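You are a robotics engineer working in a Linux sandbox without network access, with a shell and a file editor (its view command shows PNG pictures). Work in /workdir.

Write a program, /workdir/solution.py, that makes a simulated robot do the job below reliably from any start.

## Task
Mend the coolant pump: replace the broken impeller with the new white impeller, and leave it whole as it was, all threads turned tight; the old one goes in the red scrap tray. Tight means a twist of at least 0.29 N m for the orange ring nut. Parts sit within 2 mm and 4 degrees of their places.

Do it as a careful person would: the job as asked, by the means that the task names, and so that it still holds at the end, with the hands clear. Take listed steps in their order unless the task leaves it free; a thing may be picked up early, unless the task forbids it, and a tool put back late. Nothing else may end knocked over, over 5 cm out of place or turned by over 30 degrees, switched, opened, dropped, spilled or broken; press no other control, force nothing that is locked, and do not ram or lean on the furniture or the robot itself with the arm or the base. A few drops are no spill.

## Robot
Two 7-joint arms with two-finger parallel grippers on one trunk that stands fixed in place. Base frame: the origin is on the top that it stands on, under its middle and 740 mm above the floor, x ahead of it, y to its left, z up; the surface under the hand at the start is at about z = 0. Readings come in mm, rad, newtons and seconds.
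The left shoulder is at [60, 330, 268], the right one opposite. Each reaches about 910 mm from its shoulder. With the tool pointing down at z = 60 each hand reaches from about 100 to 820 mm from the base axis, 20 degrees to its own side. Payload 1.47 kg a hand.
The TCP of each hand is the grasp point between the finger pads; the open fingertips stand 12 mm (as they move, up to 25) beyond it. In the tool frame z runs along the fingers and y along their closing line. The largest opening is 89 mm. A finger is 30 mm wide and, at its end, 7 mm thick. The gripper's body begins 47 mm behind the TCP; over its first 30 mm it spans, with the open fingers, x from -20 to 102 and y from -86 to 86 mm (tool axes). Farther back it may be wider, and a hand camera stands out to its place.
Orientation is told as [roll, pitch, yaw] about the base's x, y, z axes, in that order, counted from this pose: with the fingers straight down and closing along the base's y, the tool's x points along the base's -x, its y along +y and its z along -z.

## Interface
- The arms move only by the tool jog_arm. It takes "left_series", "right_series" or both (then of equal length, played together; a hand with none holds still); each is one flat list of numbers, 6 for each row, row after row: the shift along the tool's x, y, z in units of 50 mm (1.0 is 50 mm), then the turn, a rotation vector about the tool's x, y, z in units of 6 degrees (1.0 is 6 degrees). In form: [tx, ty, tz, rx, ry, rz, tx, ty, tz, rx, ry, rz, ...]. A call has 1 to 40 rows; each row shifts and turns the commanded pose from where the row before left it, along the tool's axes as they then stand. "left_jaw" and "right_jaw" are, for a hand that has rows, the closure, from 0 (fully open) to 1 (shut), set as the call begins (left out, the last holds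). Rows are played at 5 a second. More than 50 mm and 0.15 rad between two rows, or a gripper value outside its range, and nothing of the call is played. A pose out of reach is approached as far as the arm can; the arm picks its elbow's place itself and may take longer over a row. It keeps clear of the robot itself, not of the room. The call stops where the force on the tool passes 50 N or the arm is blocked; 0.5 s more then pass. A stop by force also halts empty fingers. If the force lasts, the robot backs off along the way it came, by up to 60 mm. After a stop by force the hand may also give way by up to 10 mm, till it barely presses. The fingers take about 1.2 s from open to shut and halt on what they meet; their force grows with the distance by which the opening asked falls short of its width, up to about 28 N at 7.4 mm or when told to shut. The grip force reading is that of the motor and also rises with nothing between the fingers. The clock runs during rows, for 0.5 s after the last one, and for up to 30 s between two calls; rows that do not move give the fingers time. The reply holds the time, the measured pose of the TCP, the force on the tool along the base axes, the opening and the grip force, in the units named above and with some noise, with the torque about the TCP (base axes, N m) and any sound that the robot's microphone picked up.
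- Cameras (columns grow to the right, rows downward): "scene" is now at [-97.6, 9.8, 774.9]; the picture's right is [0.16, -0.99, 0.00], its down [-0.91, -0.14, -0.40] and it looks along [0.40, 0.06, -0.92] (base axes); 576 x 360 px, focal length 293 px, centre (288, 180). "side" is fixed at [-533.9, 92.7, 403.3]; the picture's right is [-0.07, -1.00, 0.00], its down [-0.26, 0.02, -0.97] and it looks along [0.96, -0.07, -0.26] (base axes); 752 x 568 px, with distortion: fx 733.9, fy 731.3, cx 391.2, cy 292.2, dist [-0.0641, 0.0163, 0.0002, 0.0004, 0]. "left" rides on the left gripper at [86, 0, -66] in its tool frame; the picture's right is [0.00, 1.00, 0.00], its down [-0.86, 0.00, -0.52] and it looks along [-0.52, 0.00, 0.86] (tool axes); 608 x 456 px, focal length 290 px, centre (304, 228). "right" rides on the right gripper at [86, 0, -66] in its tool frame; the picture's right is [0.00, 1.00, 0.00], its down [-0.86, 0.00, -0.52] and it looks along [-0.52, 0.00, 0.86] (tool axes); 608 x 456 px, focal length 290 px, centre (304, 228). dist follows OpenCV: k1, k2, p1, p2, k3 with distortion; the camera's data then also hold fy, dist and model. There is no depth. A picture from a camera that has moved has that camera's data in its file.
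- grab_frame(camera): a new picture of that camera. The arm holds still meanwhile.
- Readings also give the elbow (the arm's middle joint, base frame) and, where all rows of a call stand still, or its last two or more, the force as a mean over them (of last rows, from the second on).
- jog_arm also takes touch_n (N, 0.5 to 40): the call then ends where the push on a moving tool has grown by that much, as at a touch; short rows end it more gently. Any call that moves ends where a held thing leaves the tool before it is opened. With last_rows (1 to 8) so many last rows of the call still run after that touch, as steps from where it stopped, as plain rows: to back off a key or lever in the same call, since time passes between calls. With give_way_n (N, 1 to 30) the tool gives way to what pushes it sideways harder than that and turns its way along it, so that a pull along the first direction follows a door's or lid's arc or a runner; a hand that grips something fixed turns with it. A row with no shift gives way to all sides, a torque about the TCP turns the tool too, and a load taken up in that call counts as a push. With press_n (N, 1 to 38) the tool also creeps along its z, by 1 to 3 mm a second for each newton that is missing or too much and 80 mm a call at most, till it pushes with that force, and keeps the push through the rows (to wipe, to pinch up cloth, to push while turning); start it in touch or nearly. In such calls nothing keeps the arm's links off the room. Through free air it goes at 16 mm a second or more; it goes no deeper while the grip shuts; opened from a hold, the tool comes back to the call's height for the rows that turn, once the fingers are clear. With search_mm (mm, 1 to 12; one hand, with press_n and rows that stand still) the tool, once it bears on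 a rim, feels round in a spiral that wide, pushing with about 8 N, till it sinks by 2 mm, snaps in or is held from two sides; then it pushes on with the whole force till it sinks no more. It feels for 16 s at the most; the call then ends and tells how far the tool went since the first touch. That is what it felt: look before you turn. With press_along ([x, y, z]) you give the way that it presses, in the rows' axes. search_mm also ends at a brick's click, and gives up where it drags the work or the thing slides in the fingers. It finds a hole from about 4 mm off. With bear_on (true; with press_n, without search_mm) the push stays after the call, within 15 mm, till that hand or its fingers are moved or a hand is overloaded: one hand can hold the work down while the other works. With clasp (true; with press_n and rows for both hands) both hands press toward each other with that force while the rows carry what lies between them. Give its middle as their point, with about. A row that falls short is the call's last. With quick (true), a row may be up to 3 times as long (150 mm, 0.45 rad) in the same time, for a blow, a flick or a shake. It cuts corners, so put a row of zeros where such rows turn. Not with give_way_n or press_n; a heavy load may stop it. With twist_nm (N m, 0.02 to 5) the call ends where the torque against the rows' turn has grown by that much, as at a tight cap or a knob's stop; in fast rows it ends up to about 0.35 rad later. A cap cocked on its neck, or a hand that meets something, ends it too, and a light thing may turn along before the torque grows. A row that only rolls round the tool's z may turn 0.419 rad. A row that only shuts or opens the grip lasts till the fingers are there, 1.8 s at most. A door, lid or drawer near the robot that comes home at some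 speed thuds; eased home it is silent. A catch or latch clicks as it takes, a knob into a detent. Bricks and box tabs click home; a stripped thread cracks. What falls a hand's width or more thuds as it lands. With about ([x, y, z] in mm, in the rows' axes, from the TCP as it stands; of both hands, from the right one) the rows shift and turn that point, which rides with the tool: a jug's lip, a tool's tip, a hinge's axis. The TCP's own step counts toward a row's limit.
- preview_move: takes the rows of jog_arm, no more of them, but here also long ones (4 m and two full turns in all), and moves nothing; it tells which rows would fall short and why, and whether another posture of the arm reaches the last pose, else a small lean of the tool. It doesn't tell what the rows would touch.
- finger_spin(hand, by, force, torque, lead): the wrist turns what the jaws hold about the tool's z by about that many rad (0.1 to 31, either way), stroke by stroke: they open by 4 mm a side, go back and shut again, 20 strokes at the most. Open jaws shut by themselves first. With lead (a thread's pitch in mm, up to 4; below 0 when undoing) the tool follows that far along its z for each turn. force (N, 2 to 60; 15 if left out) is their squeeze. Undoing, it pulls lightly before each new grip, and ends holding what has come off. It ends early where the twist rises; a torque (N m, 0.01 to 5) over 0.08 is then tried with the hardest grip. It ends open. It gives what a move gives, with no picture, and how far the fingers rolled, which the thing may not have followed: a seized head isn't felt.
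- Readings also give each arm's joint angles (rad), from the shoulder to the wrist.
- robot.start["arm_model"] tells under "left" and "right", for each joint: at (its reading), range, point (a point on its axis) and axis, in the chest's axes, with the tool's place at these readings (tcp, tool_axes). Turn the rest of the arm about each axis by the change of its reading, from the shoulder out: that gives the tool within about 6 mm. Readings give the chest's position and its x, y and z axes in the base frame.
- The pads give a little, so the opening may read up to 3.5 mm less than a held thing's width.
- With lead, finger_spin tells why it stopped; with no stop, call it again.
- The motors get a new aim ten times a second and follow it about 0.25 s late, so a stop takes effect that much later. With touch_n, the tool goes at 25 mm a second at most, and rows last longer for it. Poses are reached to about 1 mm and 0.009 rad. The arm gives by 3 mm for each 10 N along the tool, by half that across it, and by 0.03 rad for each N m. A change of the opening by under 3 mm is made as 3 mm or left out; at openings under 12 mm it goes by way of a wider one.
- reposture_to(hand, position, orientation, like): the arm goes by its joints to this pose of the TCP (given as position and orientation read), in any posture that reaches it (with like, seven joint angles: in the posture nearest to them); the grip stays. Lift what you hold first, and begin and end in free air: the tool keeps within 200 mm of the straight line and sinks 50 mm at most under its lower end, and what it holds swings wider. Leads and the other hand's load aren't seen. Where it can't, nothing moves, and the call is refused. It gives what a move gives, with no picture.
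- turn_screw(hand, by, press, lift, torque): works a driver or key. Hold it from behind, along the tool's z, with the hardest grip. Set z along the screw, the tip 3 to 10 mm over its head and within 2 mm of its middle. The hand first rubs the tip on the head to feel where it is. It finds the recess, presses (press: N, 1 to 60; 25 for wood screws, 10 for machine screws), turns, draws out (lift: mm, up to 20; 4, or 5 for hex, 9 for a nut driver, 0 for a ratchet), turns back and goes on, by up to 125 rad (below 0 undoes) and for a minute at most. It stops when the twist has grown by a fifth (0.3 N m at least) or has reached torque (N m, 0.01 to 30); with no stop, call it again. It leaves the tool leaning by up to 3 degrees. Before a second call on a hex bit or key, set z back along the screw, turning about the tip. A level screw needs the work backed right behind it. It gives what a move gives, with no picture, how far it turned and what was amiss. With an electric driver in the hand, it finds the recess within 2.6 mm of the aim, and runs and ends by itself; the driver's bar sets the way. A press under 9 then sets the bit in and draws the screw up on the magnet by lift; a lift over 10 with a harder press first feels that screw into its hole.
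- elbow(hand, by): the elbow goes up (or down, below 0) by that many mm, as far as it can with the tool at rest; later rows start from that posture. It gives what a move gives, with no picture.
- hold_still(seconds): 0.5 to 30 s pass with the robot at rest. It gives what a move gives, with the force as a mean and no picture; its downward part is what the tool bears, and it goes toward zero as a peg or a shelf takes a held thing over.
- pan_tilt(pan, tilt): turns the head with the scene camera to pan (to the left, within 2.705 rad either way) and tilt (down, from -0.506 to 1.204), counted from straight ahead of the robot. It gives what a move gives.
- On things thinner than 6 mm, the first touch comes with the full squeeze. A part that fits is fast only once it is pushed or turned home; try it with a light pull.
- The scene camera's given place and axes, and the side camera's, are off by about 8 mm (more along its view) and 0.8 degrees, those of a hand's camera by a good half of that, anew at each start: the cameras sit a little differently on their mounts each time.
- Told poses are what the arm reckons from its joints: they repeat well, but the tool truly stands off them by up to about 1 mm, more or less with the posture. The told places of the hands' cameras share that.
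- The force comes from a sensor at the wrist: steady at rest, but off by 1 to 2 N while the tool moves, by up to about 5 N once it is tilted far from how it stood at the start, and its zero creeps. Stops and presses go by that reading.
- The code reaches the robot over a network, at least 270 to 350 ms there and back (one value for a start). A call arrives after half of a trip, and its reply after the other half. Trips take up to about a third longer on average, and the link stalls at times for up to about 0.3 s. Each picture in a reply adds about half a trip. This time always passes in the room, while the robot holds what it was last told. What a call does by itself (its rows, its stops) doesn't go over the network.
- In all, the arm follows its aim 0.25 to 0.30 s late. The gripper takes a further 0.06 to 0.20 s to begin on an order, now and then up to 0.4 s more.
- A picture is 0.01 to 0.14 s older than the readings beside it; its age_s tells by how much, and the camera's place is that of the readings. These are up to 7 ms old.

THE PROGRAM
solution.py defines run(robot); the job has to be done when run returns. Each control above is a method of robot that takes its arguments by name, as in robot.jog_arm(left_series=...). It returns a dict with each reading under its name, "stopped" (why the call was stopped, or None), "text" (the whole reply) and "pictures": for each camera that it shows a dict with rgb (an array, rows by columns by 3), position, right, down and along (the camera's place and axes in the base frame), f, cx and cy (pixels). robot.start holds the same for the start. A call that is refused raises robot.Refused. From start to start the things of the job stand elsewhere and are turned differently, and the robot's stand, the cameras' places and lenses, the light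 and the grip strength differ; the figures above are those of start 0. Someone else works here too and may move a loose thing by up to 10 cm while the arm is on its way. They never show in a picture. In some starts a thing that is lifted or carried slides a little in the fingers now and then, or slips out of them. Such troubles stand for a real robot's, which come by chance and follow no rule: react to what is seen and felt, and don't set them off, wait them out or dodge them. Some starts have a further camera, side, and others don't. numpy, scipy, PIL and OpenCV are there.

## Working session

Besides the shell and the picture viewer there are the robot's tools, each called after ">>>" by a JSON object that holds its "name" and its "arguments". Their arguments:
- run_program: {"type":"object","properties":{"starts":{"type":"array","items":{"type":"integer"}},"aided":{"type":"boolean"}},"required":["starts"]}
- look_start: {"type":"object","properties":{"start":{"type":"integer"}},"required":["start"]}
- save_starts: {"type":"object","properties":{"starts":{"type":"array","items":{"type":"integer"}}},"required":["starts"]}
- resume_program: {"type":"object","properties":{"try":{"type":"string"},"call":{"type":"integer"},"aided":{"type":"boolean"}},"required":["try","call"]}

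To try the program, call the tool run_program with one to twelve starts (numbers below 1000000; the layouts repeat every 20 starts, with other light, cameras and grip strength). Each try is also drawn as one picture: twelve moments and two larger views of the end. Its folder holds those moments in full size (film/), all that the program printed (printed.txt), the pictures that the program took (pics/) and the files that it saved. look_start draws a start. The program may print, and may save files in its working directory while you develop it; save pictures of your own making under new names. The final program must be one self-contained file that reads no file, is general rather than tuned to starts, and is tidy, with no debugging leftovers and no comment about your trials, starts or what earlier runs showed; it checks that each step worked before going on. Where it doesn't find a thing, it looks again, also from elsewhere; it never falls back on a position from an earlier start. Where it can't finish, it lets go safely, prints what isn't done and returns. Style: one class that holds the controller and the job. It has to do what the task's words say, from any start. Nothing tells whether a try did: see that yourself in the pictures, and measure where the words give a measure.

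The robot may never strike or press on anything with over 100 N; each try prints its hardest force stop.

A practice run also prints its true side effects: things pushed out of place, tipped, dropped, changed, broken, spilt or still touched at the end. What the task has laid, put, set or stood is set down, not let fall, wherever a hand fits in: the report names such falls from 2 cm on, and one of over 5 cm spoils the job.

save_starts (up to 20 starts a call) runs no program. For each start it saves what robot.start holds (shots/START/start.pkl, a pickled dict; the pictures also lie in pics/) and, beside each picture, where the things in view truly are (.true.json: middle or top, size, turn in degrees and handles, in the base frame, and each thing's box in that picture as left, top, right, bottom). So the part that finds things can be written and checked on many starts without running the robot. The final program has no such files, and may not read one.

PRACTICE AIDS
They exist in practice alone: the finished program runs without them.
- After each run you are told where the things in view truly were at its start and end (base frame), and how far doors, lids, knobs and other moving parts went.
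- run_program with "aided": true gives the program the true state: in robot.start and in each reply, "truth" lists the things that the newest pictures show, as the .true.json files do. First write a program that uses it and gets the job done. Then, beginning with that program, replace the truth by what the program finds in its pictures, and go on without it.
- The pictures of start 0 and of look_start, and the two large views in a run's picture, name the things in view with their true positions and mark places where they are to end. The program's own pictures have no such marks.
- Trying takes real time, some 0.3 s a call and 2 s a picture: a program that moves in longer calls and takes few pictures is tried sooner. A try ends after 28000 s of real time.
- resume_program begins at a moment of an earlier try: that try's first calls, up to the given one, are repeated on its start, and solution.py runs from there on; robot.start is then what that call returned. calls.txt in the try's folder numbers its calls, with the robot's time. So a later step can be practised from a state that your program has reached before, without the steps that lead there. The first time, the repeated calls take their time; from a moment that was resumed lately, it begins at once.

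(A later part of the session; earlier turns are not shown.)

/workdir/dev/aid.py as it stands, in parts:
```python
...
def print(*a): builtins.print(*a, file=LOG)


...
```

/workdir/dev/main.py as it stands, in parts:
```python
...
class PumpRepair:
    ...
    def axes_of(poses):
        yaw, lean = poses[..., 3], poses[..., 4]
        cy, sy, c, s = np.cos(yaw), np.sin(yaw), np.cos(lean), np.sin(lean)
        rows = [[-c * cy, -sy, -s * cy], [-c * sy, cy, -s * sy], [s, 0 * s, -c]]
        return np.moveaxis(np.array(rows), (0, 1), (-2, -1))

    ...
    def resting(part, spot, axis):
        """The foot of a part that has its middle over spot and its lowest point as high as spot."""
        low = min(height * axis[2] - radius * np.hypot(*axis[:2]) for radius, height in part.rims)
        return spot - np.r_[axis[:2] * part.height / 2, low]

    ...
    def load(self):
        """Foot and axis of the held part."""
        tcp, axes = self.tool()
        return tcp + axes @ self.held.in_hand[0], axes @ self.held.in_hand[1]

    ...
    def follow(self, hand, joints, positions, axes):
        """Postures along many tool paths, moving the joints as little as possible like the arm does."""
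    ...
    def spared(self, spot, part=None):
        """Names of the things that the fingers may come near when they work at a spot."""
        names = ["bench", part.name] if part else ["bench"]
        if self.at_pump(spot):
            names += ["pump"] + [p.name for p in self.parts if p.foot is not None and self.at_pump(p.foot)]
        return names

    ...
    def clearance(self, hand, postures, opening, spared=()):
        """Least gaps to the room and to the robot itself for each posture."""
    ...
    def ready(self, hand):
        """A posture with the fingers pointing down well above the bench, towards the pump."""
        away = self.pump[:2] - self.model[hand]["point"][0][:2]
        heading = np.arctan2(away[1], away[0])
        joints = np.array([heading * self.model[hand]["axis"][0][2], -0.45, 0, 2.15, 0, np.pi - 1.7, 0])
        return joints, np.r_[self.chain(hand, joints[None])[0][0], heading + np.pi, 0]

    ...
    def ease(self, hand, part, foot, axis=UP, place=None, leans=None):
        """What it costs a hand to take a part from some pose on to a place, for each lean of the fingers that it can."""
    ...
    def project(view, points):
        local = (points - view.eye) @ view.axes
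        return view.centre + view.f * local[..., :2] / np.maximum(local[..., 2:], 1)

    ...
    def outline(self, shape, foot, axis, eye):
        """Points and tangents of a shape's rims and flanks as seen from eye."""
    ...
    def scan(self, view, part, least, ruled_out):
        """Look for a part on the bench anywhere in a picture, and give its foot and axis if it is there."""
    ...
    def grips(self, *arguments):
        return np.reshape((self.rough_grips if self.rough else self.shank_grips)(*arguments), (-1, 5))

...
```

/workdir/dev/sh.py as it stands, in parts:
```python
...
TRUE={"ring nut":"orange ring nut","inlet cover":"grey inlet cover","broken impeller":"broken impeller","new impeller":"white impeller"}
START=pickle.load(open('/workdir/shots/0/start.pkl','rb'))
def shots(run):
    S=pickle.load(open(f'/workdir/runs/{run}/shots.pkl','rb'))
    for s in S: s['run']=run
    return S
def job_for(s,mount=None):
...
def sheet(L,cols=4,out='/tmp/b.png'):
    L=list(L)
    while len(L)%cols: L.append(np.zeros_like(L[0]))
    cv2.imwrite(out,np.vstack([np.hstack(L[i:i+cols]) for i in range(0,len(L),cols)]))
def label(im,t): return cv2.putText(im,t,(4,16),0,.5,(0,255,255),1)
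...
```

```bash
cd /workdir; sed -n 1200,1504p dev/main.py; cat dev/aid.py; cat dev/mk.sh
```

```text
        balls = np.c_[spots + UP, np.zeros(len(spots))][:, None]
        room = self.gap_to_blocks(balls, self.room_blocks())
        own = self.gap_to_blocks(balls, self.robot_blocks())
        from_pump = np.linalg.norm(spots - self.pump, axis=1)
        from_base = np.linalg.norm(spots[:, :2] - self.model[self.hand]["point"][0][:2], axis=1)
        merit = (np.minimum(room, 70) + np.minimum(own, 130) + np.minimum(from_pump, 150) - 0.15 * from_pump
                 - np.maximum(np.abs(from_base - 420) - 130, 0))
        chosen = []
        for i in np.argsort(-merit):
            if room[i] > part.radius + 22 and all(np.linalg.norm(spots[i] - spot) > 50 for spot in chosen + failed):
                chosen.append(spots[i])
        return chosen[:5]

    def next_grips(self, part, spots, axes):
        """What it costs to grip a part again that is let go on each spot, if it does not come to stand upright."""
        rough, self.rough, costs = self.rough, False, {}
        cases = [(*spot, *self.fallen(part, axis).round(1)) for spot, axis in zip(spots, axes)]
        for case in set(cases):
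            spot, axis = np.array(case[:3]), self.fallen(part, np.array(case[3:]))
            ways = {0: 0} if axis[2] > 0.95 else self.ease(
                self.hand, part, self.resting(part, spot, axis), axis, "bench", (-0.6, 0.75))
            costs[case] = min(ways.values(), default=50)
        self.rough = rough
        return np.array([costs[case] for case in cases])

    def check_tray(self, view):
        """Find the tray anew in a picture from over it, or else from higher up."""
        if not self.find_tray(view):
            pose = self.pose()
            self.rise_to(pose[2] + 130)
            if not self.find_tray(self.photo()):
                raise RuntimeError("the tray is not where it was")
            self.move(pose)

    def carry(self, place, failed):
        """Carry the held part over a place and line it up. Returns the spot and the pose to go down to."""
        part, here = self.held, self.pose()
        spots = self.free_spots(part, failed) if place == "bench" else [self.destination(part, place)]
        if not spots:
            raise RuntimeError("there is no room on the mat")
        spots, yaws, leans, costs = zip(*[(spot, yaw, *setting) for spot in spots for yaw in self.around(here[3])
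                                          for setting in self.settings(part, part.in_hand[1], here[4], place)])
        goals = np.array([self.holding_at(*option) for option in zip(spots, yaws, leans)])
        if place == "bench":
            costs = costs + self.next_grips(part, spots, self.axes_of(goals) @ part.in_hand[1])
        rise = self.brim(spots[0]) + 20 - spots[0][2]
        goal = self.travel(goals, rise + (60 if place == "tray" else 35), None, self.spared(spots[0]), costs)
        if goal is None:
            raise RuntimeError(f"there is no clear way for the {part.name} to the {place}")
        spot, earlier = spots[np.abs(goals - goal).sum(1).argmin()], self.photo()
        if place == "tray":
            self.check_tray(earlier)
            if np.linalg.norm(self.destination(part, place) - spot) > 25:
                return self.carry(place, failed)
            spot = self.destination(part, place)
        self.move(goal + (0, 0, rise, 0, 0), step=15)
        tilt = goal[4] - self.slant(part.in_hand[1])
        if not self.rough:
            self.measure_load(self.photo(), earlier)
        lean = (tilt + self.slant(part.in_hand[1]) + np.pi) % (2 * np.pi) - np.pi
        goal = self.holding_at(spot, self.pose()[3], lean)
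        self.move(goal + (0, 0, rise, 0, 0))
        return spot, goal

    def height_over(self, spot):
        return self.ground(self.held, *self.load())[2] - spot[2]

    def lower(self, spot, goal):
        """Lower the held part until it bears, feeling for the opening at the pump. True if it is down on its spot."""
        fitting = self.at_pump(spot)
        gate = self.held.gate if fitting else 3
        near = goal + (0, 0, gate + 4, 0, 0)
        if not (self.move(near, step=5, touch=3) or self.move(near)
                or self.move(goal - (0, 0, 9, 0, 0), step=2, touch=3)):
            return False
        if fitting and 2 < self.height_over(spot) < gate + 4:
            self.play(np.zeros((2, 6)), press_n=6, search_mm=6, press_along=(-UP @ self.tool()[1]).tolist())
        return self.height_over(spot) < (3 if fitting else 14)

    def put(self, place):
        """Set the held part down on the bench, in the tray or in the pump, and see how it has ended."""
        part, failed = self.held, []
        while not self.lower(*(aim := self.carry(place, failed))):
            failed.append(aim[0])
            if len(failed) > 2:
                raise RuntimeError(f"the {part.name} does not go down to its place")
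            self.move(self.lifted(25), step=10)
        spot = aim[0]
        self.release("astray")
        self.move(self.lifted(part.height - part.tips + (10 if part.axis[2] > 0.99 else 45)), step=15)
        if place != "pump":
            part.axis = self.fallen(part, part.axis)
            part.foot = self.resting(part, spot, part.axis)
        if not self.spot(self.photo(), part):
            part.foot, part.last = None, spot
        elif place != "pump" or self.seated(part, spot[2]):
            part.place = place

    def best_hand(self, part, place):
        """The hand that suits a part and its place best, or None if neither can take it."""
        other = HANDS[self.hand == "left"]
        cost = self.effort(self.hand, part, place)
        if cost > 7 and self.effort(other, part, place) < cost - 5:
            return other
        return self.hand if np.isfinite(cost) else None

    def fetch(self, part, place):
        """Pick a part up by its shank, or roughly if it lies so that neither hand can do that."""
        hand = self.best_hand(part, place)
        if not hand and part.axis[2] < 0.95:
            self.rough = True
            hand = self.best_hand(part, place)
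        self.use(hand or self.hand)
        self.reach_for(part, place)
        self.close_on(part)
        self.lift_out(part)

    def bring(self, part, place):
        """Take a part to a place. One that has toppled is first stood up on the bench.

        One that has fallen into the tray is set down there anew if it can be taken.
        """
        toppled = part.axis[2] < 0.9
        if place == "tray" and self.in_tray(part.foot + part.belly * part.axis):
            part.place = place
        if part is self.nut and place == "bench" and self.at_pump(part.foot) and part.foot[2] < part.seat + LOOSE + 3:
            self.unscrew()
        else:
            self.fetch(part, place)
        self.put("bench" if (toppled or self.rough) and place == "pump" else place)

    # ------------------------------------------------------------------ the thread

    def free_turn(self):
        """How far the hand can turn over the pump from where it stands, clockwise (below 0) and against."""
        ends = []
        for way in (-1, 1):
            path = self.pose() + np.outer(way * 0.2 * np.arange(36), (0, 0, 0, 1, 0))
            cost = self.strain(self.hand, self.read("joint angles"), path[None], NUT["opening"], self.spared(self.pump))
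            count = int(np.logical_and.accumulate(np.isfinite(cost[0])).sum()) - 1
            while count > 1 and not self.allowed(path[:count]):
                count -= 2
            ends.append(way * 0.2 * max(count - 1, 0))
        if ends[1] - ends[0] < 1.2:
            raise RuntimeError("no room to turn the hand over the pump")
        return ends

    def roll(self, angle, pitch=0.0, pace=0.3, **guard):
        """Turn the hand about the upright, counter-clockwise and upwards along a thread if positive."""
        count = int(np.ceil(abs(angle) / pace))
        row = np.array([0, 0, -angle / (2 * np.pi) * pitch / 50, 0, 0, -np.degrees(angle) / 6]) / max(count, 1)
        return self.play(np.tile(row, (count, 1)), **guard)

    def wind_up(self, way, most):
        """Turn the open hand back, take the nut, and tell how far it can now be turned that way."""
        self.grip(self.nut.opening)
        back, forth = np.abs(self.free_turn())[::way]
        back = np.clip(most - forth, 0, back)
        self.roll(-way * back)
        self.nut.foot, self.nut.axis = np.r_[self.pump[:2], self.nut.foot[2]], UP
        self.move(self.grip_here(self.nut))
        self.close_on(self.nut)
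        return min(back + forth, most)

    def unscrew(self):
        """Turn the nut until a light pull lifts it off."""
        nut = self.nut
        self.use(self.turner)
        self.reach_for(nut)
        for _ in range(24):
            angle = self.wind_up(1, max((nut.seat + LOOSE + 0.4 - nut.foot[2]) / PITCH * 2 * np.pi, 1.5))
            self.roll(angle, PITCH)
            nut.foot = nut.foot + angle / (2 * np.pi) * PITCH * UP
            if nut.foot[2] > nut.seat + LOOSE and not self.move(self.lifted(5), step=2, touch=5):
                nut.foot = nut.foot + 5 * UP
                self.lift_out(nut)
                return
            if nut.foot[2] > nut.seat + LOOSE + 3:
                break
        self.grip(nut.opening)
        raise RuntimeError("the ring nut does not come off")

    def twist(self):
        """The steady twist on the tool about the upright."""
        self.state = self.robot.hold_still(seconds=0.5)
        return self.read("torque")[2]

    def tighten(self):
        """Turn the nut on in small steps; True if the twist on it is read as tight more than once."""
        self.grip(self.nut.opening)
        idle, twists = self.twist(), []
        for _ in range(int(self.wind_up(-1, 0.45) / 0.035)):
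            self.roll(-0.035)
            twists.append(self.twist() - idle)
        self.grip(self.nut.opening)
        return sum(twist > TIGHT for twist in twists) > 1

    def run_down(self):
        """Turn the nut down its thread until it resists at its seat; False if it jams on the way."""
        nut, jams = self.nut, 0
        for _ in range(24):
            brisk = (nut.foot[2] - nut.seat - 0.8) / PITCH * 2 * np.pi
            angle = self.wind_up(-1, max(brisk, 0) + 5)
            brisk = np.clip(brisk, 0, angle)
            stopped = self.roll(-brisk, PITCH, twist_nm=0.2) or self.roll(brisk - angle, PITCH, 0.1, twist_nm=0.2)
            nut.foot = nut.foot - angle / (2 * np.pi) * PITCH * UP
            self.grip(nut.opening)
            if stopped or nut.foot[2] < nut.seat:
                if not self.spot(self.photo(), nut):
                    raise RuntimeError("the ring nut is not seen on the pump")
                if stopped and nut.foot[2] < nut.seat + 1.5:
                    return True
                jams += 1
            if jams > 3:
                break
        return False

    def screw_on(self):
        """Run the nut down, tighten it and look at it. If it jams, the cover under it is in doubt."""
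        self.use(self.turner)
        self.reach_for(self.nut)
        if not self.run_down():
            self.cover.place = "astray"
            raise RuntimeError("the ring nut does not come home")
        if not (any(self.tighten() for _ in range(3)) and any(self.tighten() for _ in range(3))):
            raise RuntimeError("the ring nut is not tight yet")
        self.move(self.lifted(35), step=15)
        view = self.photo()
        self.tight = all(self.spot(view, part) and self.seated(part, part.seat) for part in (self.nut, self.cover))
        if not self.tight:
            raise RuntimeError("the ring nut and the cover are not seen in their seats")

    # ------------------------------------------------------------------ the job

    def prepare(self):
        """Find the pump, choose the hand for the thread and get it ready."""
        self.survey()
        turner = min(HANDS, key=lambda hand: 2 * self.ease(hand, self.nut, self.nut.foot).get(0.0, 50)
                     + self.effort(hand, self.old, "tray"))
        self.use(turner)
        self.turner = turner

    def unplaced(self):
        """The parts that are not yet where they are to end, with their places, in the order of the job."""
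        goals = [(self.old, "tray"), (self.new, "pump"), (self.cover, "pump"), (self.nut, "pump")]
        return list(itertools.dropwhile(lambda goal: goal[0].place == goal[1], goals))

    def next_step(self):
        """What has to be done next as things stand, as (words, action, arguments); None at the end."""
        if not self.turner:
            return "find the pump and the tray", self.prepare
        if self.held:
            return f"set the {self.held.name} down", self.put, "bench"
        for part in self.parts:
            if part.foot is None:
                return f"find the {part.name}", self.look_for, part
        unplaced = self.unplaced()
        if not unplaced:
            return None if self.tight else ("screw the ring nut tight", self.screw_on)
        in_the_way = [(part, "bench") for part, _ in unplaced[:0:-1] if part.place != "bench"]
        part, place = (in_the_way + unplaced)[0]
        return f"bring the {part.name} to the {place}", self.bring, part, place

    def attempt(self, action, *arguments):
        """Do something; after a mishap tell of it and get the hand clear of the work. True if all went well."""
        try:
            action(*arguments)
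            return True
        except (RuntimeError, self.robot.Refused) as mishap:
            print(f"Mishap: {mishap}.")
        if action != self.back_off:
            self.attempt(self.back_off)
        return False

    def back_off(self):
        self.rough = self.rough and bool(self.held)
        if self.hand:
            if self.shut and not self.held:
                self.grip(float(np.clip(self.read("grip_width") + 14, 40, FULL_OPENING)))
            self.rise_to(self.brim(self.pose()[:3]) + 85)

    def let_go(self):
        """Lower the held part onto whatever is below it and leave it there."""
        self.move(self.lifted(-self.ground(self.held, *self.load())[2] - 5), step=5, touch=3)
        self.release("astray")

    def mend(self):
        tries, mishaps = Counter(), 0
        while (step := self.next_step()) and tries[step[0]] < 14 and mishaps < 6:
            tries[step[0]] += 1
            mishaps = 0 if self.attempt(*step[1:]) else mishaps + 1
        if self.held:
            self.attempt(self.put, "bench")
        if self.held:
            self.attempt(self.let_go)
        self.attempt(self.stow)
        if step:
            undone = [f"the {part.name} is not set in the {place}" for part, place in self.unplaced()]
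            print(f"Could not {step[0]}. Not done: {'; '.join(undone + ['the ring nut is not tightened'])}.")
        else:
            print("The pump is mended and the broken impeller is in the scrap tray.")


def run(robot):
    PumpRepair(robot).mend()


import pickle, time, traceback
TRUE = {"ring nut": "orange ring nut", "inlet cover": "grey inlet cover", "broken impeller": "broken impeller", "new impeller": "white impeller"}
np.set_printoptions(precision=2, suppress=True, linewidth=220)
import builtins
LOG = open("log.txt", "w", buffering=1)
def print(*a): builtins.print(*a, file=LOG)


class Spy:
    def __init__(s, robot):
        s.r = robot; s.start = robot.start; s.Refused = robot.Refused; s.n = 0; s.truth = {}; s.job = None; s.note(robot.start); s.t = 0
    def note(s, r):
        s.fresh = {o["name"]: o for o in r.get("truth") or [] if "centre" in o}
        s.truth.update(s.fresh)
    def __getattr__(s, name):
        def call(**k):
            s.n += 1
            try:
                r = getattr(s.r, name)(**k)
            except s.r.Refused as e:
                print(f"   #{s.n} {name} REFUSED {e}"); raise
            s.t = r.get("time", s.t)
            if name == "grab_frame": s.note(r); s.picture = r["pictures"][k["camera"]]
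            ex = [x for x in r["text"].split("\n") if not x.startswith(("time", "left_", "right_", "chest", "head", "left joints", "right joints", "taken", "every row"))]
            if name in ("reposture_to", "elbow"):
                h = k["hand"]; print(f"   #{s.n} {name} t={s.t} {h} p={r[h + '_position']}")
            if ex and name != "hold_still" and not (len(ex) == 1 and "as much as was asked" in ex[0]): print(f"   #{s.n} {name}: {' / '.join(ex)[:200]}")
            return r
        return call


class Aided(PumpRepair):
    shots = []
    def say(s, *a): print(f"#{s.robot.n} t={s.robot.t:.0f}", *a)
    def photo(s, camera=None):
        v = super().photo(camera); p = dict(s.robot.picture); p["rgb"] = cv2.imencode(".png", p["rgb"])[1]
        s.shots.append(dict(n=s.robot.n, picture=p, camera=camera or s.hand, state={k: x for k, x in s.state.items() if k not in ("pictures", "truth")}, truth=dict(s.robot.fresh),
                            mount=dict(s.mount), by=[f.name for f in traceback.extract_stack()[-5:-1]], pump=s.pump, held=s.held and (s.held.name, s.held.in_hand),
                            parts={p.name: (p.foot, p.axis, p.place) for p in s.parts},
                            world=pickle.dumps({k: getattr(s, k, None) for k in ("fixtures", "tray", "tray_angle", "mat", "parked", "pump_seen", "turner")})))
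        return v
    def off(s, part, foot, axis):
        o = s.robot.fresh.get(TRUE[part.name]); mid = foot + axis * part.height / 2
        return f"mid {mid.round()} tilt {np.degrees(np.arccos(np.clip(axis[2], -1, 1))):.0f}" + (f"/{o['tilt']} err {(mid - o['centre']).round(1)}" if o else "")
    def next_step(s):
        r = super().next_step(); s.say("== STEP", r and r[0]); return r
    def calibrate(s):
        super().calibrate(); t = s.robot.truth.get("orange ring nut"); s.say("mount", s.mount[s.hand][:3], s.mount[s.hand][3:] * 1000, "pump", s.pump, t and t["centre"])
    def settle(s, *a, **k):
        r = super().settle(*a, **k); s.scores.append(round(float(r[0]), 2)); return r
    scores = []
    def spot(s, view, part):
        s.scores = []; ok = super().spot(view, part); s.say("spot" if ok else "spot FAILED", part.name, s.scores, s.off(part, part.foot, part.axis)); return ok
    def spot_on_pump(s, view, part):
        s.scores = []; t = time.process_time(); ok = super().spot_on_pump(view, part); o = s.robot.truth.get(TRUE[part.name])
        s.say("on pump", ok, part.name, s.scores, s.off(part, part.foot, part.axis) if ok else o and (o["centre"], o["tilt"]), f"cpu {time.process_time() - t:.1f}"); return ok
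    def best_hand(s, part, place):
        h = super().best_hand(part, place)
        if h != s.hand or s.rough: s.say("best hand", h, "ROUGH" * s.rough)
        return h
    def scan(s, view, part, *a):
        s.scores = []; r = super().scan(view, part, *a); o = s.robot.fresh.get(TRUE[part.name])
        s.say("scan", part.name, sorted(s.scores)[-2:], s.off(part, *r) if r else f"none; true {o and (o['centre'], o['tilt'])}"); return r
    def measure_load(s, *a):
        s.scores = []; p = s.held; before = p.in_hand; super().measure_load(*a)
        s.say("load" if max(s.scores) > .35 else "load FAILED", p.name, s.scores, "slid", (p.in_hand[0] - before[0]).round(1), s.off(p, *s.load()))
    def find_tray(s, view):
        ok = super().find_tray(view); o = s.robot.fresh.get("red scrap tray"); s.say("tray", ok, s.tray, round(np.degrees(s.tray_angle)), o and (o["centre"], o["yaw"])); return ok
    def travel(s, *a, **k):
        t = time.process_time(); g = super().travel(*a, **k)
        s.say("travel", s.hand, "NONE" if g is None else f"{g[:3].round()} {np.degrees(g[3:]).round()}", f"cpu {time.process_time() - t:.1f}"); return g
    def roll(s, angle, pitch=0.0, *a, **k):
        r = super().roll(angle, pitch, *a, **k)
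        if pitch and angle: s.say(f"roll {angle:.2f} stop={r} z", s.read("position")[2], "F", s.read("contact_force"), "T", s.read("torque")[2])
        return r
    def tighten(s):
        s.tw = []; r = super().tighten(); s.say("TIGHTEN", r, s.tw); return r
    def twist(s):
        r = super().twist(); s.tw.append(round(float(r), 2)); return r
    def lower(s, spot, goal):
        r = super().lower(spot, goal); s.say("lowered" if r else "lower FAILED", f"high {s.height_over(spot):.1f} F", s.read("contact_force")); return r
    def close_on(s, part):
        super().close_on(part)
        if part is not s.nut or part.place != "pump": s.say("closed", part.name, s.read("grip_width"), part.in_hand[0], "F", s.read("contact_force"))
    # ---- practice only: let go of a load on purpose, to rehearse the recovery
    drops = 0
    def put(s, place):
        if not hasattr(s, "rng"):
            s.rng = np.random.default_rng(int(abs(s.robot.start["pictures"]["scene"]["f"]) * 1000) + SEED); s.puts = 0
            s.when = sorted(s.rng.choice(WHICH, min(DROPS, len(WHICH)), replace=False))
        key = (s.held.name[:3], place)
        order = [("rin", "bench"), ("inl", "bench"), ("bro", "tray"), ("new", "pump"), ("inl", "pump"), ("rin", "pump")]
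        if key in order and order.index(key) in s.when:
            s.when.remove(order.index(key)); part = s.held
            there = s.free_spots(part, [])[0] if place == "bench" else s.destination(part, place)
            here = s.pose(); u = s.rng.choice([0, s.rng.uniform(0, 1), s.rng.uniform(0, 1), 1]); xy = here[:2] + u * (there[:2] - here[:2]) + s.rng.normal(0, 8, 2)
            z = max(here[2], (here[2] if u == 0 else 175)) + s.rng.uniform(0, 25)
            lean = s.rng.uniform(-.7, .7)
            mode = s.rng.choice(["pump", "near"]) if MODE == "any" else MODE
            if mode == "pump":
                spot = s.pump + np.r_[s.rng.normal(0, 4, 2), s.brim(s.pump) + s.rng.uniform(3, 12)]; lean = s.rng.uniform(-.25, .25)
                s.travel(np.array([s.holding_at(spot, y, lean) for y in s.around(here[3])]), 0 + 25, None, s.spared(s.pump)); s.move(s.lifted(-25))
            else:
                if mode == "near":
                    a = s.rng.uniform(0, 6.28); xy = s.pump[:2] + s.rng.uniform(55, 100) * np.array([np.cos(a), np.sin(a)]); z = s.rng.uniform(160, 200); lean = s.rng.choice([-1, 1]) * s.rng.uniform(.5, .9)
                if s.travel(np.array([(*xy, z, y, lean) for y in s.around(here[3])]), 0) is None: s.travel(np.array([(*xy, z + 30, y, lean / 2) for y in s.around(here[3])]), 0)
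            s.say("INJECTED DROP", mode, part.name, s.pose().round(1))
            s.state = s.robot.jog_arm(**{s.hand + "_series": [0.] * 6, s.hand + "_jaw": float(1 - (part.width + 12) / 89)}); s.shut = True
            s.state = s.robot.jog_arm(**{s.hand + "_series": [0.] * 6}); part.last, part.place, s.held = s.load()[0], "astray", None
            raise RuntimeError("(let go on purpose)")
        super().put(place)


def run(robot):
    job = Aided(Spy(robot))
    try:
        job.mend()
        builtins.print("done" if job.tight else "NOT DONE", round(job.robot.t))
    except Exception:
        print(traceback.format_exc()[-1200:]); builtins.print("CRASH", traceback.format_exc().split("\n")[-2])
    finally:
        pickle.dump(job.shots, open("shots.pkl", "wb")); print("cpu", time.process_time())
#!/bin/bash
# mk.sh DROPS WHICH SEED MODE(mix|pump|near)
cd /workdir; (cat dev/main.py; echo "DROPS, WHICH, SEED, MODE = ${1:-0}, [${2:-0,1,2,3,4,5}], ${3:-0}, '${4:-mix}'"; cat dev/aid.py) > solution.py; python3 -c "import ast;ast.parse(open('solution.py').read())"
```

```bash
cd /workdir; ls; ls runs | tail -30; python3 - <<'E'
import json,glob
f=sorted(glob.glob('shots/0/pics/*scene*.true.json'))
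print(f)
print(json.dumps(json.load(open(f[0])))[:3500])
E
cat dev/sh.py; cat /tmp/v5.py
```

```text
dev
pics
runs
shots
solution.py
start0
017_start101
017_start106
017_start107
017_start109
017_start111
017_start112
018_start0
018_start1
018_start10
018_start13
018_start15
018_start16
018_start19
018_start2
018_start3
018_start4
018_start5
018_start8
019_start0
019_start1
019_start10
019_start13
019_start15
019_start16
019_start19
019_start2
019_start3
019_start4
019_start5
019_start8
['shots/0/pics/000_scene.true.json']
{"time_s": 0.0, "things": [{"name": "white impeller", "centre": [103.0, -179.0, 27.0], "size": [38.0, 38.0, 53.0], "yaw": -156.0, "tilt": 0, "foot_top_z": [0.0, 53.0], "box": [367, 229, 383, 244]}, {"name": "grey inlet cover", "centre": [226.0, 57.0, 135.0], "size": [49.0, 49.0, 41.0], "yaw": -135.0, "tilt": 0, "foot_top_z": [114.0, 155.0], "box": [287, 155, 300, 169]}, {"name": "orange ring nut", "centre": [226.0, 57.0, 120.0], "size": [58.0, 58.0, 18.0], "yaw": -135.0, "tilt": 0, "foot_top_z": [111.0, 129.0], "box": [282, 153, 305, 177]}, {"name": "red scrap tray", "top": [382.0, 212.0, 4.0], "size": [140.0, 100.0], "yaw": -135.0}, {"name": "leaflet", "centre": [591.0, 56.0, 133.0], "size": [420.0, 193.0, 265.0], "yaw": -139.0, "tilt": 0, "foot_top_z": [0.0, 265.0], "box": [255, 0, 386, 144]}, {"name": "red scrap tray", "centre": [382.0, 212.0, 15.0], "size": [150.0, 110.0, 30.0], "yaw": -135.0, "tilt": 0, "foot_top_z": [0.0, 30.0], "box": [224, 102, 279, 156]}]}
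import sys,pickle,glob,cv2,numpy as np,importlib.util
from types import SimpleNamespace
np.set_printoptions(precision=2,suppress=True,linewidth=200)
sp=importlib.util.spec_from_file_location('main','/workdir/dev/main.py'); M=importlib.util.module_from_spec(sp); sp.loader.exec_module(M)
TRUE={"ring nut":"orange ring nut","inlet cover":"grey inlet cover","broken impeller":"broken impeller","new impeller":"white impeller"}
START=pickle.load(open('/workdir/shots/0/start.pkl','rb'))
def shots(run):
    S=pickle.load(open(f'/workdir/runs/{run}/shots.pkl','rb'))
    for s in S: s['run']=run
    return S
def job_for(s,mount=None):
    j=M.PumpRepair(SimpleNamespace(start=START)); j.state=s['state']; j.mount=dict(mount or s['mount']); j.pump=s['pump']; j.housing.foot=s['pump']
    if s['camera']!='scene': j.hand=s['camera']
    if 'world' in s: vars(j).update(pickle.loads(s['world']))
    for p in j.parts:
        p.foot,p.axis,p.place=s['parts'][p.name]
        if s['held'] and s['held'][0]==p.name: j.held=p; p.in_hand=s['held'][1]
    pic=dict(s['picture']); pic['rgb']=cv2.imdecode(pic['rgb'],1)
    return j,j.develop(pic,s['camera'])
def crop(v,c,r,Z=480,g=.8):
    s=Z/2/r
    return cv2.warpAffine((255*(v.rgb[:,:,::-1]/255.)**g).astype(np.uint8),np.array([[s,0,Z/2-s*c[0]],[0,s,Z/2-s*c[1]]]),(Z,Z),flags=cv2.INTER_CUBIC),(lambda u:tuple(np.round((u-c)*s+Z/2).astype(int).tolist()))
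def sheet(L,cols=4,out='/tmp/b.png'):
    L=list(L)
    while len(L)%cols: L.append(np.zeros_like(L[0]))
    cv2.imwrite(out,np.vstack([np.hstack(L[i:i+cols]) for i in range(0,len(L),cols)]))
def label(im,t): return cv2.putText(im,t,(4,16),0,.5,(0,255,255),1)
def overlay(j,v,shape,foot,axis,Z=480,dots=True,margin=1.25):
    mid=foot+axis*getattr(shape,'height',220)/2; r=v.f*max(getattr(shape,'height',50)/2,getattr(shape,'radius',25))*margin*1.15/((mid-v.eye)@v.axes[:,2])
    im,f=crop(v,j.project(v,mid),r,Z)
    if dots:
        P,_=j.outline(shape,foot,axis,v.eye); ok=j.in_sight(P,v.eye,[(shape,foot,axis),*j.solids(shape)])
        for u in j.project(v,P[ok]): cv2.circle(im,f(u),1,(0,255,0),-1)
    return im
import sys,time; sys.path.insert(0,'/workdir/dev')
from sh import *
for run,name in (('016_start8','new'),('016_start15','old'),('016_start13','nut'),('016_start3','nut')):
    s=shots(run)[-1]; j,v=job_for(s); p=getattr(j,name); st=pickle.load(open(f"/workdir/shots/{run.split('start')[1]}/start.pkl",'rb')); j.model=st['arm_model']
    if p.foot is None:
        p.last=j.pump; p.foot,p.axis=j.scan(v,p,.4,[])
    for rough in (False,True):
        j.rough=rough
        for h in M.HANDS:
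            t=time.time(); r=j.ease(h,p,p.foot,p.axis,'pump'); print(run,p.axis,rough,h,{int(np.degrees(k)):round(float(c),1) for k,c in r.items()},round(time.time()-t,1))
```

View /tmp/b.png

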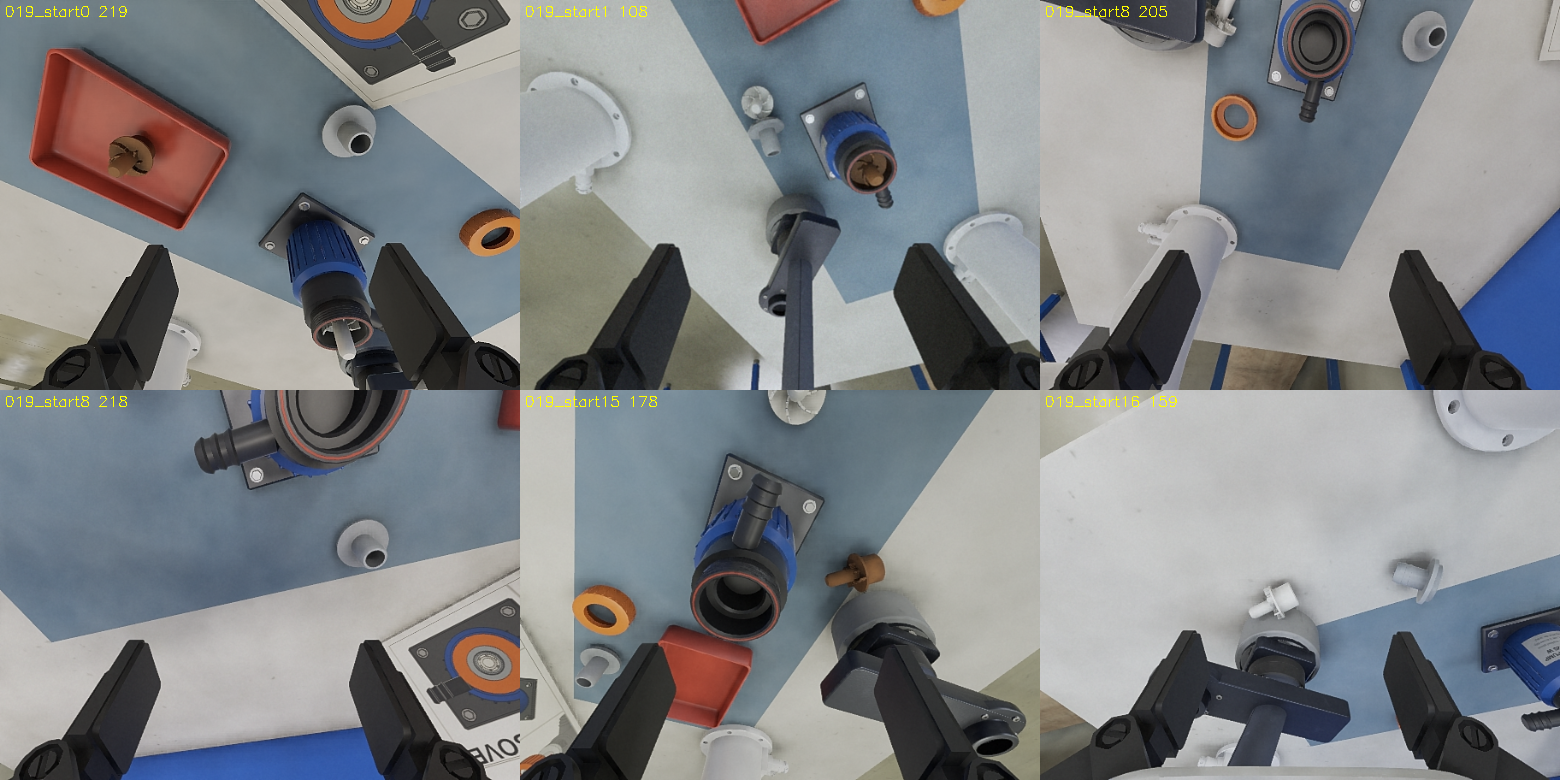

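```bash
cd /workdir; for r in 0 8 15 16 19; do echo "== $r"; tail -8 runs/019_start$r/log.txt | cut -c1-170; done
cat > /tmp/v6.py <<'E'
import sys,time; sys.path.insert(0,'/workdir/dev')
from sh import *
def case(run,name):
    s=shots(run)[-1]; j,v=job_for(s); p=getattr(j,name); st=pickle.load(open(f"/workdir/shots/{run.split('start')[1]}/start.pkl",'rb')); j.model=st['arm_model']
    p.last=j.pump; f=p.foot; p.foot=None
    for s2 in shots(run)[::-1]:
        o=s2['truth'].get(TRUE[p.name])
        if o and s2['camera']!='scene':
            j2,v2=job_for(s2); q=getattr(j2,name); q.foot=None; q.last=j.pump; r=j2.scan(v2,q,.36,[])
            if r and np.linalg.norm(r[0]+r[1]*p.height/2-o['centre'])<8: p.foot,p.axis=r; break
    else:
        print('not scanned',o); p.axis=np.array([0,1.,0]); p.foot=j.resting(p,np.array([67,-2,0.]),p.axis)
    return j,p
CASES=(('019_start0','cover'),('019_start8','new'),('019_start15','old'),('019_start16','new'),('019_start19','new'))
if __name__=='__main__':
    out=[]
    for run,name in CASES:
        j,p=case(run,name); print(run,name,p.foot,p.axis,'pump',j.pump,[(q.name[:3],q.foot) for q in j.parts])
        out.append((run,name,{k:v for k,v in vars(j).items() if k not in('robot',)}))
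    pickle.dump(out,open('/tmp/cases.pkl','wb'))
E
python3 /tmp/v6.py
```

```text
== 0
#219 t=387 == STEP bring the inlet cover to the pump
#219 t=387 best hand None 
#219 t=387 travel left NONE cpu 0.4
Mishap: there is no clear way to the inlet cover.
#219 t=387 == STEP bring the inlet cover to the pump
   #222 reposture_to t=409.6 left p=[475.6, 209.6, 870.8]
Could not bring the inlet cover to the pump. Not done: the inlet cover is not set in the pump; the ring nut is not set in the pump; the ring nut is not tightened.
cpu 62.181690575
== 8
#218 t=398 best hand None 
#218 t=398 best hand None ROUGH
#218 t=398 travel right NONE cpu 0.3
Mishap: there is no clear way to the new impeller.
#218 t=398 == STEP bring the new impeller to the pump
   #221 reposture_to t=412.6 right p=[475.4, -209.3, 871.0]
Could not bring the new impeller to the pump. Not done: the new impeller is not set in the pump; the inlet cover is not set in the pump; the ring nut is not set in the pu
cpu 64.2450151
== 15
#181 t=333 best hand None 
#181 t=333 best hand None ROUGH
#181 t=333 travel right NONE cpu 0.3
Mishap: there is no clear way to the broken impeller.
#181 t=333 == STEP bring the broken impeller to the tray
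   #184 reposture_to t=346.2 right p=[475.1, -209.9, 870.5]
Could not bring the broken impeller to the tray. Not done: the broken impeller is not set in the tray; the new impeller is not set in the pump; the inlet cover is not set
cpu 37.387387179
== 16
#159 t=294 best hand None 
#159 t=294 best hand None ROUGH
#159 t=294 travel left NONE cpu 0.2
Mishap: there is no clear way to the new impeller.
#159 t=294 == STEP bring the new impeller to the pump
   #162 reposture_to t=311.4 left p=[475.9, 210.1, 871.0]
Could not bring the new impeller to the pump. Not done: the new impeller is not set in the pump; the inlet cover is not set in the pump; the ring nut is not set in the pu
cpu 43.135369384
== 19
#201 t=396 == STEP bring the new impeller to the pump
#201 t=396 best hand None 
#201 t=396 travel left NONE cpu 0.4
Mishap: there is no clear way to the new impeller.
#201 t=396 == STEP bring the new impeller to the pump
   #204 reposture_to t=413.8 left p=[475.5, 208.5, 870.7]
Could not bring the new impeller to the pump. Not done: the new impeller is not set in the pump; the inlet cover is not set in the pump; the ring nut is not set in the pu
cpu 64.570144933
019_start0 cover [355.23  13.03  -0.22] [-0.  0.  1.] pump [225.56  56.27   0.  ] [('rin', array([ 196.13, -145.46,   -0.  ])), ('inl', array([355.23,  13.03,  -0.22])), ('bro', array([380.03, 211.32,   3.82])), ('new', array([225.56,  56.34,  83.62]))]
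019_start8 new [ 159.61 -143.14    0.16] [0. 0. 1.] pump [170.15   0.4    0.  ] [('rin', array([  92.67, -107.7 ,   17.32])), ('inl', array([291.47,  37.33,  -0.2 ])), ('bro', array([169.17, 225.25,   4.04])), ('new', array([ 159.61, -143.14,    0.16]))]
019_start15 old [ 49.92 -70.11  12.62] [0.81 0.53 0.26] pump [169.75 -48.86   0.  ] [('rin', array([291.37, 102.12,  -0.3 ])), ('inl', array([291.29, 192.19,  -0.16])), ('bro', array([ 49.92, -70.11,  12.62])), ('new', array([ 181.07, -160.45,   -0.13]))]
019_start16 new [-14.05  77.02  13.32] [-0.68 -0.68  0.26] pump [296.74 127.1    0.  ] [('rin', array([267.65, -73.24,   0.05])), ('inl', array([111.21, 154.08,  25.54])), ('bro', array([451.75, 279.66,   3.95])), ('new', array([-14.05,  77.02,  13.32]))]
019_start19 new [ 78.57 -38.29   0.21] [-0.  0.  1.] pump [170.23 -49.8    0.  ] [('rin', array([290.3 , 158.53,  -0.18])), ('inl', array([290.4 ,  39.42,   0.12])), ('bro', array([173.59, 168.03,   3.77])), ('new', array([ 78.57, -38.29,   0.21]))]
```

```bash
cd /workdir; cat > /tmp/v7.py <<'E'
import sys,time; sys.path.insert(0,'/workdir/dev')
from sh import *
def load(i):
    run,name,d=pickle.load(open('/tmp/cases.pkl','rb'))[i]
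    j=M.PumpRepair(SimpleNamespace(start=START)); vars(j).update(d); p=getattr(j,name)
    if i==1: p.axis=np.array([0,.966,.259]); p.foot=j.resting(p,np.array([67,-2,0.]),p.axis)
    return run,j,p
if __name__=='__main__':
  for i in range(5):
    run,j,p=load(i)
    for rough in (False,True):
        j.rough=rough
        for h in M.HANDS:
            t=time.time(); r=j.ease(h,p,p.foot,p.axis,None,np.arange(-1.2,1.21,.15)); print(run,p.axis,rough,h,{int(np.degrees(k)):round(float(c),1) for k,c in r.items()},round(time.time()-t,1))
    j.rough=False
    # goal-only clearances
    for h in M.HANDS:
        joints,start=j.ready(h); G=j.grips(p,p.foot,p.axis,start[3],np.arange(-1.2,1.21,.15))
        G=G[np.abs(G[:,3]-start[3])<3.3]
        paths=np.array([np.linspace(start,g,10) for g in G]); P=j.follow(h,joints,paths[...,:3],j.axes_of(paths))[:,-1]
        room,own=j.clearance(h,P,p.opening,j.spared(p.foot,p)); lo,hi=np.array(j.model[h]['range']).T; sl=np.minimum(P-lo,hi-P).min(1)
        k=np.argsort(-np.minimum(np.minimum(room-4,own-8),sl*100))[:3]
        print('   ',h,[(np.degrees(G[i,3:]).round().tolist(),round(room[i]),round(own[i]),round(sl[i],2)) for i in k])
E
python3 /tmp/v7.py
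```

```text
019_start0 [-0.  0.  1.] False left {25: 12.5} 3.0
019_start0 [-0.  0.  1.] False right {} 2.0
019_start0 [-0.  0.  1.] True left {} 0.1
019_start0 [-0.  0.  1.] True right {0: 12.8} 0.1
    left [([151.0, 26.0], 5, 168, np.float64(0.64)), ([-29.0, -0.0], 3, 166, np.float64(0.11)), ([-59.0, -34.0], 3, 105, np.float64(0.34))]
    right [([217.0, -69.0], 55, 166, np.float64(1.0)), ([427.0, -34.0], 70, 90, np.float64(0.24)), ([217.0, 60.0], 89, 29, np.float64(0.31))]
019_start8 [0.   0.97 0.26] False left {} 0.2
019_start8 [0.   0.97 0.26] False right {} 0.2
019_start8 [0.   0.97 0.26] True left {} 1.2
019_start8 [0.   0.97 0.26] True right {} 1.2
    left [([270.0, -52.0], -17, -22, np.float64(-0.02)), ([90.0, 34.0], 22, -22, np.float64(-0.04)), ([90.0, 26.0], 19, -23, np.float64(-0.0))]
    right [([270.0, -43.0], 0, -23, np.float64(1.24)), ([270.0, -34.0], 19, -23, np.float64(1.08)), ([270.0, -52.0], -18, -23, np.float64(1.36))]
019_start15 [0.81 0.53 0.26] False left {} 0.3
019_start15 [0.81 0.53 0.26] False right {} 0.2
019_start15 [0.81 0.53 0.26] True left {} 1.2
019_start15 [0.81 0.53 0.26] True right {} 1.4
    left [([213.0, -17.0], -16, -16, np.float64(0.5)), ([33.0, 17.0], -16, -16, np.float64(0.51)), ([33.0, 26.0], -26, -11, np.float64(0.52))]
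    right [([213.0, -17.0], -17, -16, np.float64(0.46)), ([393.0, 17.0], -17, -16, np.float64(0.46)), ([213.0, -26.0], -26, -11, np.float64(0.57))]
019_start16 [-0.68 -0.68  0.26] False left {} 0.4
019_start16 [-0.68 -0.68  0.26] False right {} 0.4
019_start16 [-0.68 -0.68  0.26] True left {} 1.8
019_start16 [-0.68 -0.68  0.26] True right {} 1.8
    left [([45.0, 26.0], 66, -23, np.float64(0.02)), ([45.0, 17.0], 70, -35, np.float64(0.18)), ([225.0, 26.0], 74, -37, np.float64(0.71))]
    right [([225.0, 26.0], 74, -37, np.float64(0.49)), ([405.0, -26.0], 40, -38, np.float64(0.56)), ([405.0, 26.0], 65, -39, np.float64(0.4))]
019_start19 [-0.  0.  1.] False left {} 2.7
019_start19 [-0.  0.  1.] False right {-8: 20.4} 2.7
019_start19 [-0.  0.  1.] True left {} 1.5
019_start19 [-0.  0.  1.] True right {} 1.2
    left [([16.0, 43.0], 92, 134, np.float64(0.53)), ([136.0, -0.0], 7, 3, np.float64(0.55)), ([136.0, -9.0], -2, 13, np.float64(0.67))]
    right [([429.0, -34.0], 87, 12, np.float64(0.32)), ([129.0, -9.0], 5, 13, np.float64(0.22)), ([129.0, -17.0], 1, 7, np.float64(0.18))]
```

```bash
cd /workdir; grep -n "scan\|INJ" runs/019_start8/log.txt | tail -12 | cut -c1-190; grep -n "scan\|INJ" runs/019_start1/log.txt | head -12 | cut -c1-190; cat > /tmp/v8.py <<'E'
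import sys,time; sys.path.insert(0,'/workdir/dev')
from sh import *
L=[]
for run,name,k in (('019_start8','new',-4),('019_start1','cover',None)):
    S=[s for s in shots(run) if 'follow_up' in s['by']]
    S=S[k:] if k else S[:4]
    for s in S:
        j,v=job_for(s); p=getattr(j,name); p.last=j.pump
        r=j.scan(v,p,p.faint+.04,[]); im=cv2.resize(v.rgb[:,:,::-1].copy(),(456,342))
        print(run,s['n'],r, s['truth'].get(TRUE[p.name],{}).get('centre'))
        if r:
            P,_=j.outline(p,*r,v.eye)
            for u in j.project(v,P)*.75: cv2.circle(im,tuple(np.int32(u).tolist()),0,(0,255,0),-1)
        L.append(label(im,f"{run} {s['n']}"))
sheet(L,4)
E
python3 /tmp/v8.py
```

```text
22:#60 t=118 INJECTED DROP near ring nut [ 96.5  56.3 182.7  -1.9  -0.6]
29:#76 t=150 scan ring nut [0.88, 0.88] mid [  92. -108.    9.] tilt 180/180 err [-0.5 -0.4 -0.3]
31:#79 t=156 scan ring nut [0.94, 0.94] mid [  93. -108.    8.] tilt 180/180 err [-0.3  0.3 -0.7]
47:#114 t=215 INJECTED DROP pump broken impeller [174.4  11.6 191.2  -2.8  -0.2]
81:#184 t=332 scan new impeller [0.59, 0.6] mid [ 159. -143.   27.] tilt 0/0 err [ 0.2  1.2 -0.4]
83:#187 t=337 scan new impeller [0.35, 0.86] mid [ 159. -144.   26.] tilt 0/0 err [-0.3  0.4 -0.7]
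90:#199 t=364 INJECTED DROP near new impeller [101.  -63.  200.   -2.4  -0.8]
95:#205 t=373 scan new impeller [0.78, 0.78] mid [197. -40.  26.] tilt 0/75 err [130.5 -37.8   6.5]
97:#208 t=378 scan new impeller [0.43, 0.46] mid [137. -99.  17.] tilt 121/75 err [ 69.8 -96.9  -2.8]
99:#211 t=385 scan new impeller [0.44, 0.49] mid [220. -46.  20.] tilt 75/75 err [152.8 -43.9   0. ]
102:#215 t=393 scan new impeller [0.53, 0.62] mid [183. -58.  20.] tilt 75/75 err [116.3 -56.4   0.2]
104:#218 t=398 scan new impeller [0.52, 0.56] mid [180. -54.  20.] tilt 75/75 err [112.8 -51.6   0.3]
10:#20 t=34 scan new impeller [0.65] mid [163. 112.  27.] tilt 0/0 err [ 0.9  0.7 -0.4]
12:#23 t=39 scan new impeller [0.28, 0.85] mid [163. 111.  26.] tilt 0/0 err [ 1.   0.2 -0.6]
22:#61 t=116 INJECTED DROP near ring nut [246.9  -8.5 194.1  -2.1   0.6]
29:#77 t=143 scan ring nut [0.93] mid [336. -38.   9.] tilt 0/0 err [-1.5 -0.9 -0.3]
31:#80 t=148 scan ring nut [0.91] mid [336. -37.   9.] tilt 0/0 err [-1.5 -0.2 -0.5]
38:#92 t=176 INJECTED DROP near inlet cover [169.6  66.3 192.7  -0.7   0.5]
45:#108 t=204 scan inlet cover [] none; true ([127.0, 86.0, 28.0], 54)
47:#111 t=213 scan inlet cover [] none; true ([127.0, 86.0, 28.0], 54)
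51:#115 t=224 scan inlet cover [0.46] none; true ([127.0, 86.0, 28.0], 54)
54:#119 t=232 scan inlet cover [0.5] none; true ([127.0, 86.0, 28.0], 54)
56:#123 t=244 scan inlet cover [] none; true ([127.0, 86.0, 28.0], 54)
58:#126 t=254 scan inlet cover [0.49, 0.5] none; true ([127.0, 86.0, 28.0], 54)
019_start8 208 (array([ 137.95, -121.54,   30.88]), array([-0.04,  0.86, -0.52])) [67.0, -2.0, 20.0]
019_start8 211 (array([194.26, -46.06,  13.15]), array([0.97, 0.01, 0.26])) [67.0, -2.0, 20.0]
019_start8 215 (array([180.31, -33.02,  13.3 ]), array([ 0.11, -0.96,  0.26])) [67.0, -2.0, 20.0]
019_start8 218 (array([180.67, -79.23,  13.49]), array([-0.03,  0.97,  0.26])) [67.0, -2.0, 20.0]
019_start1 20 None [156.0, -14.0, 135.0]
019_start1 23 None [156.0, -14.0, 135.0]
019_start1 77 (array([333.77, -32.44,   0.05]), array([ 0., -0.,  1.])) [156.0, -14.0, 135.0]
019_start1 80 None [156.0, -14.0, 135.0]
```

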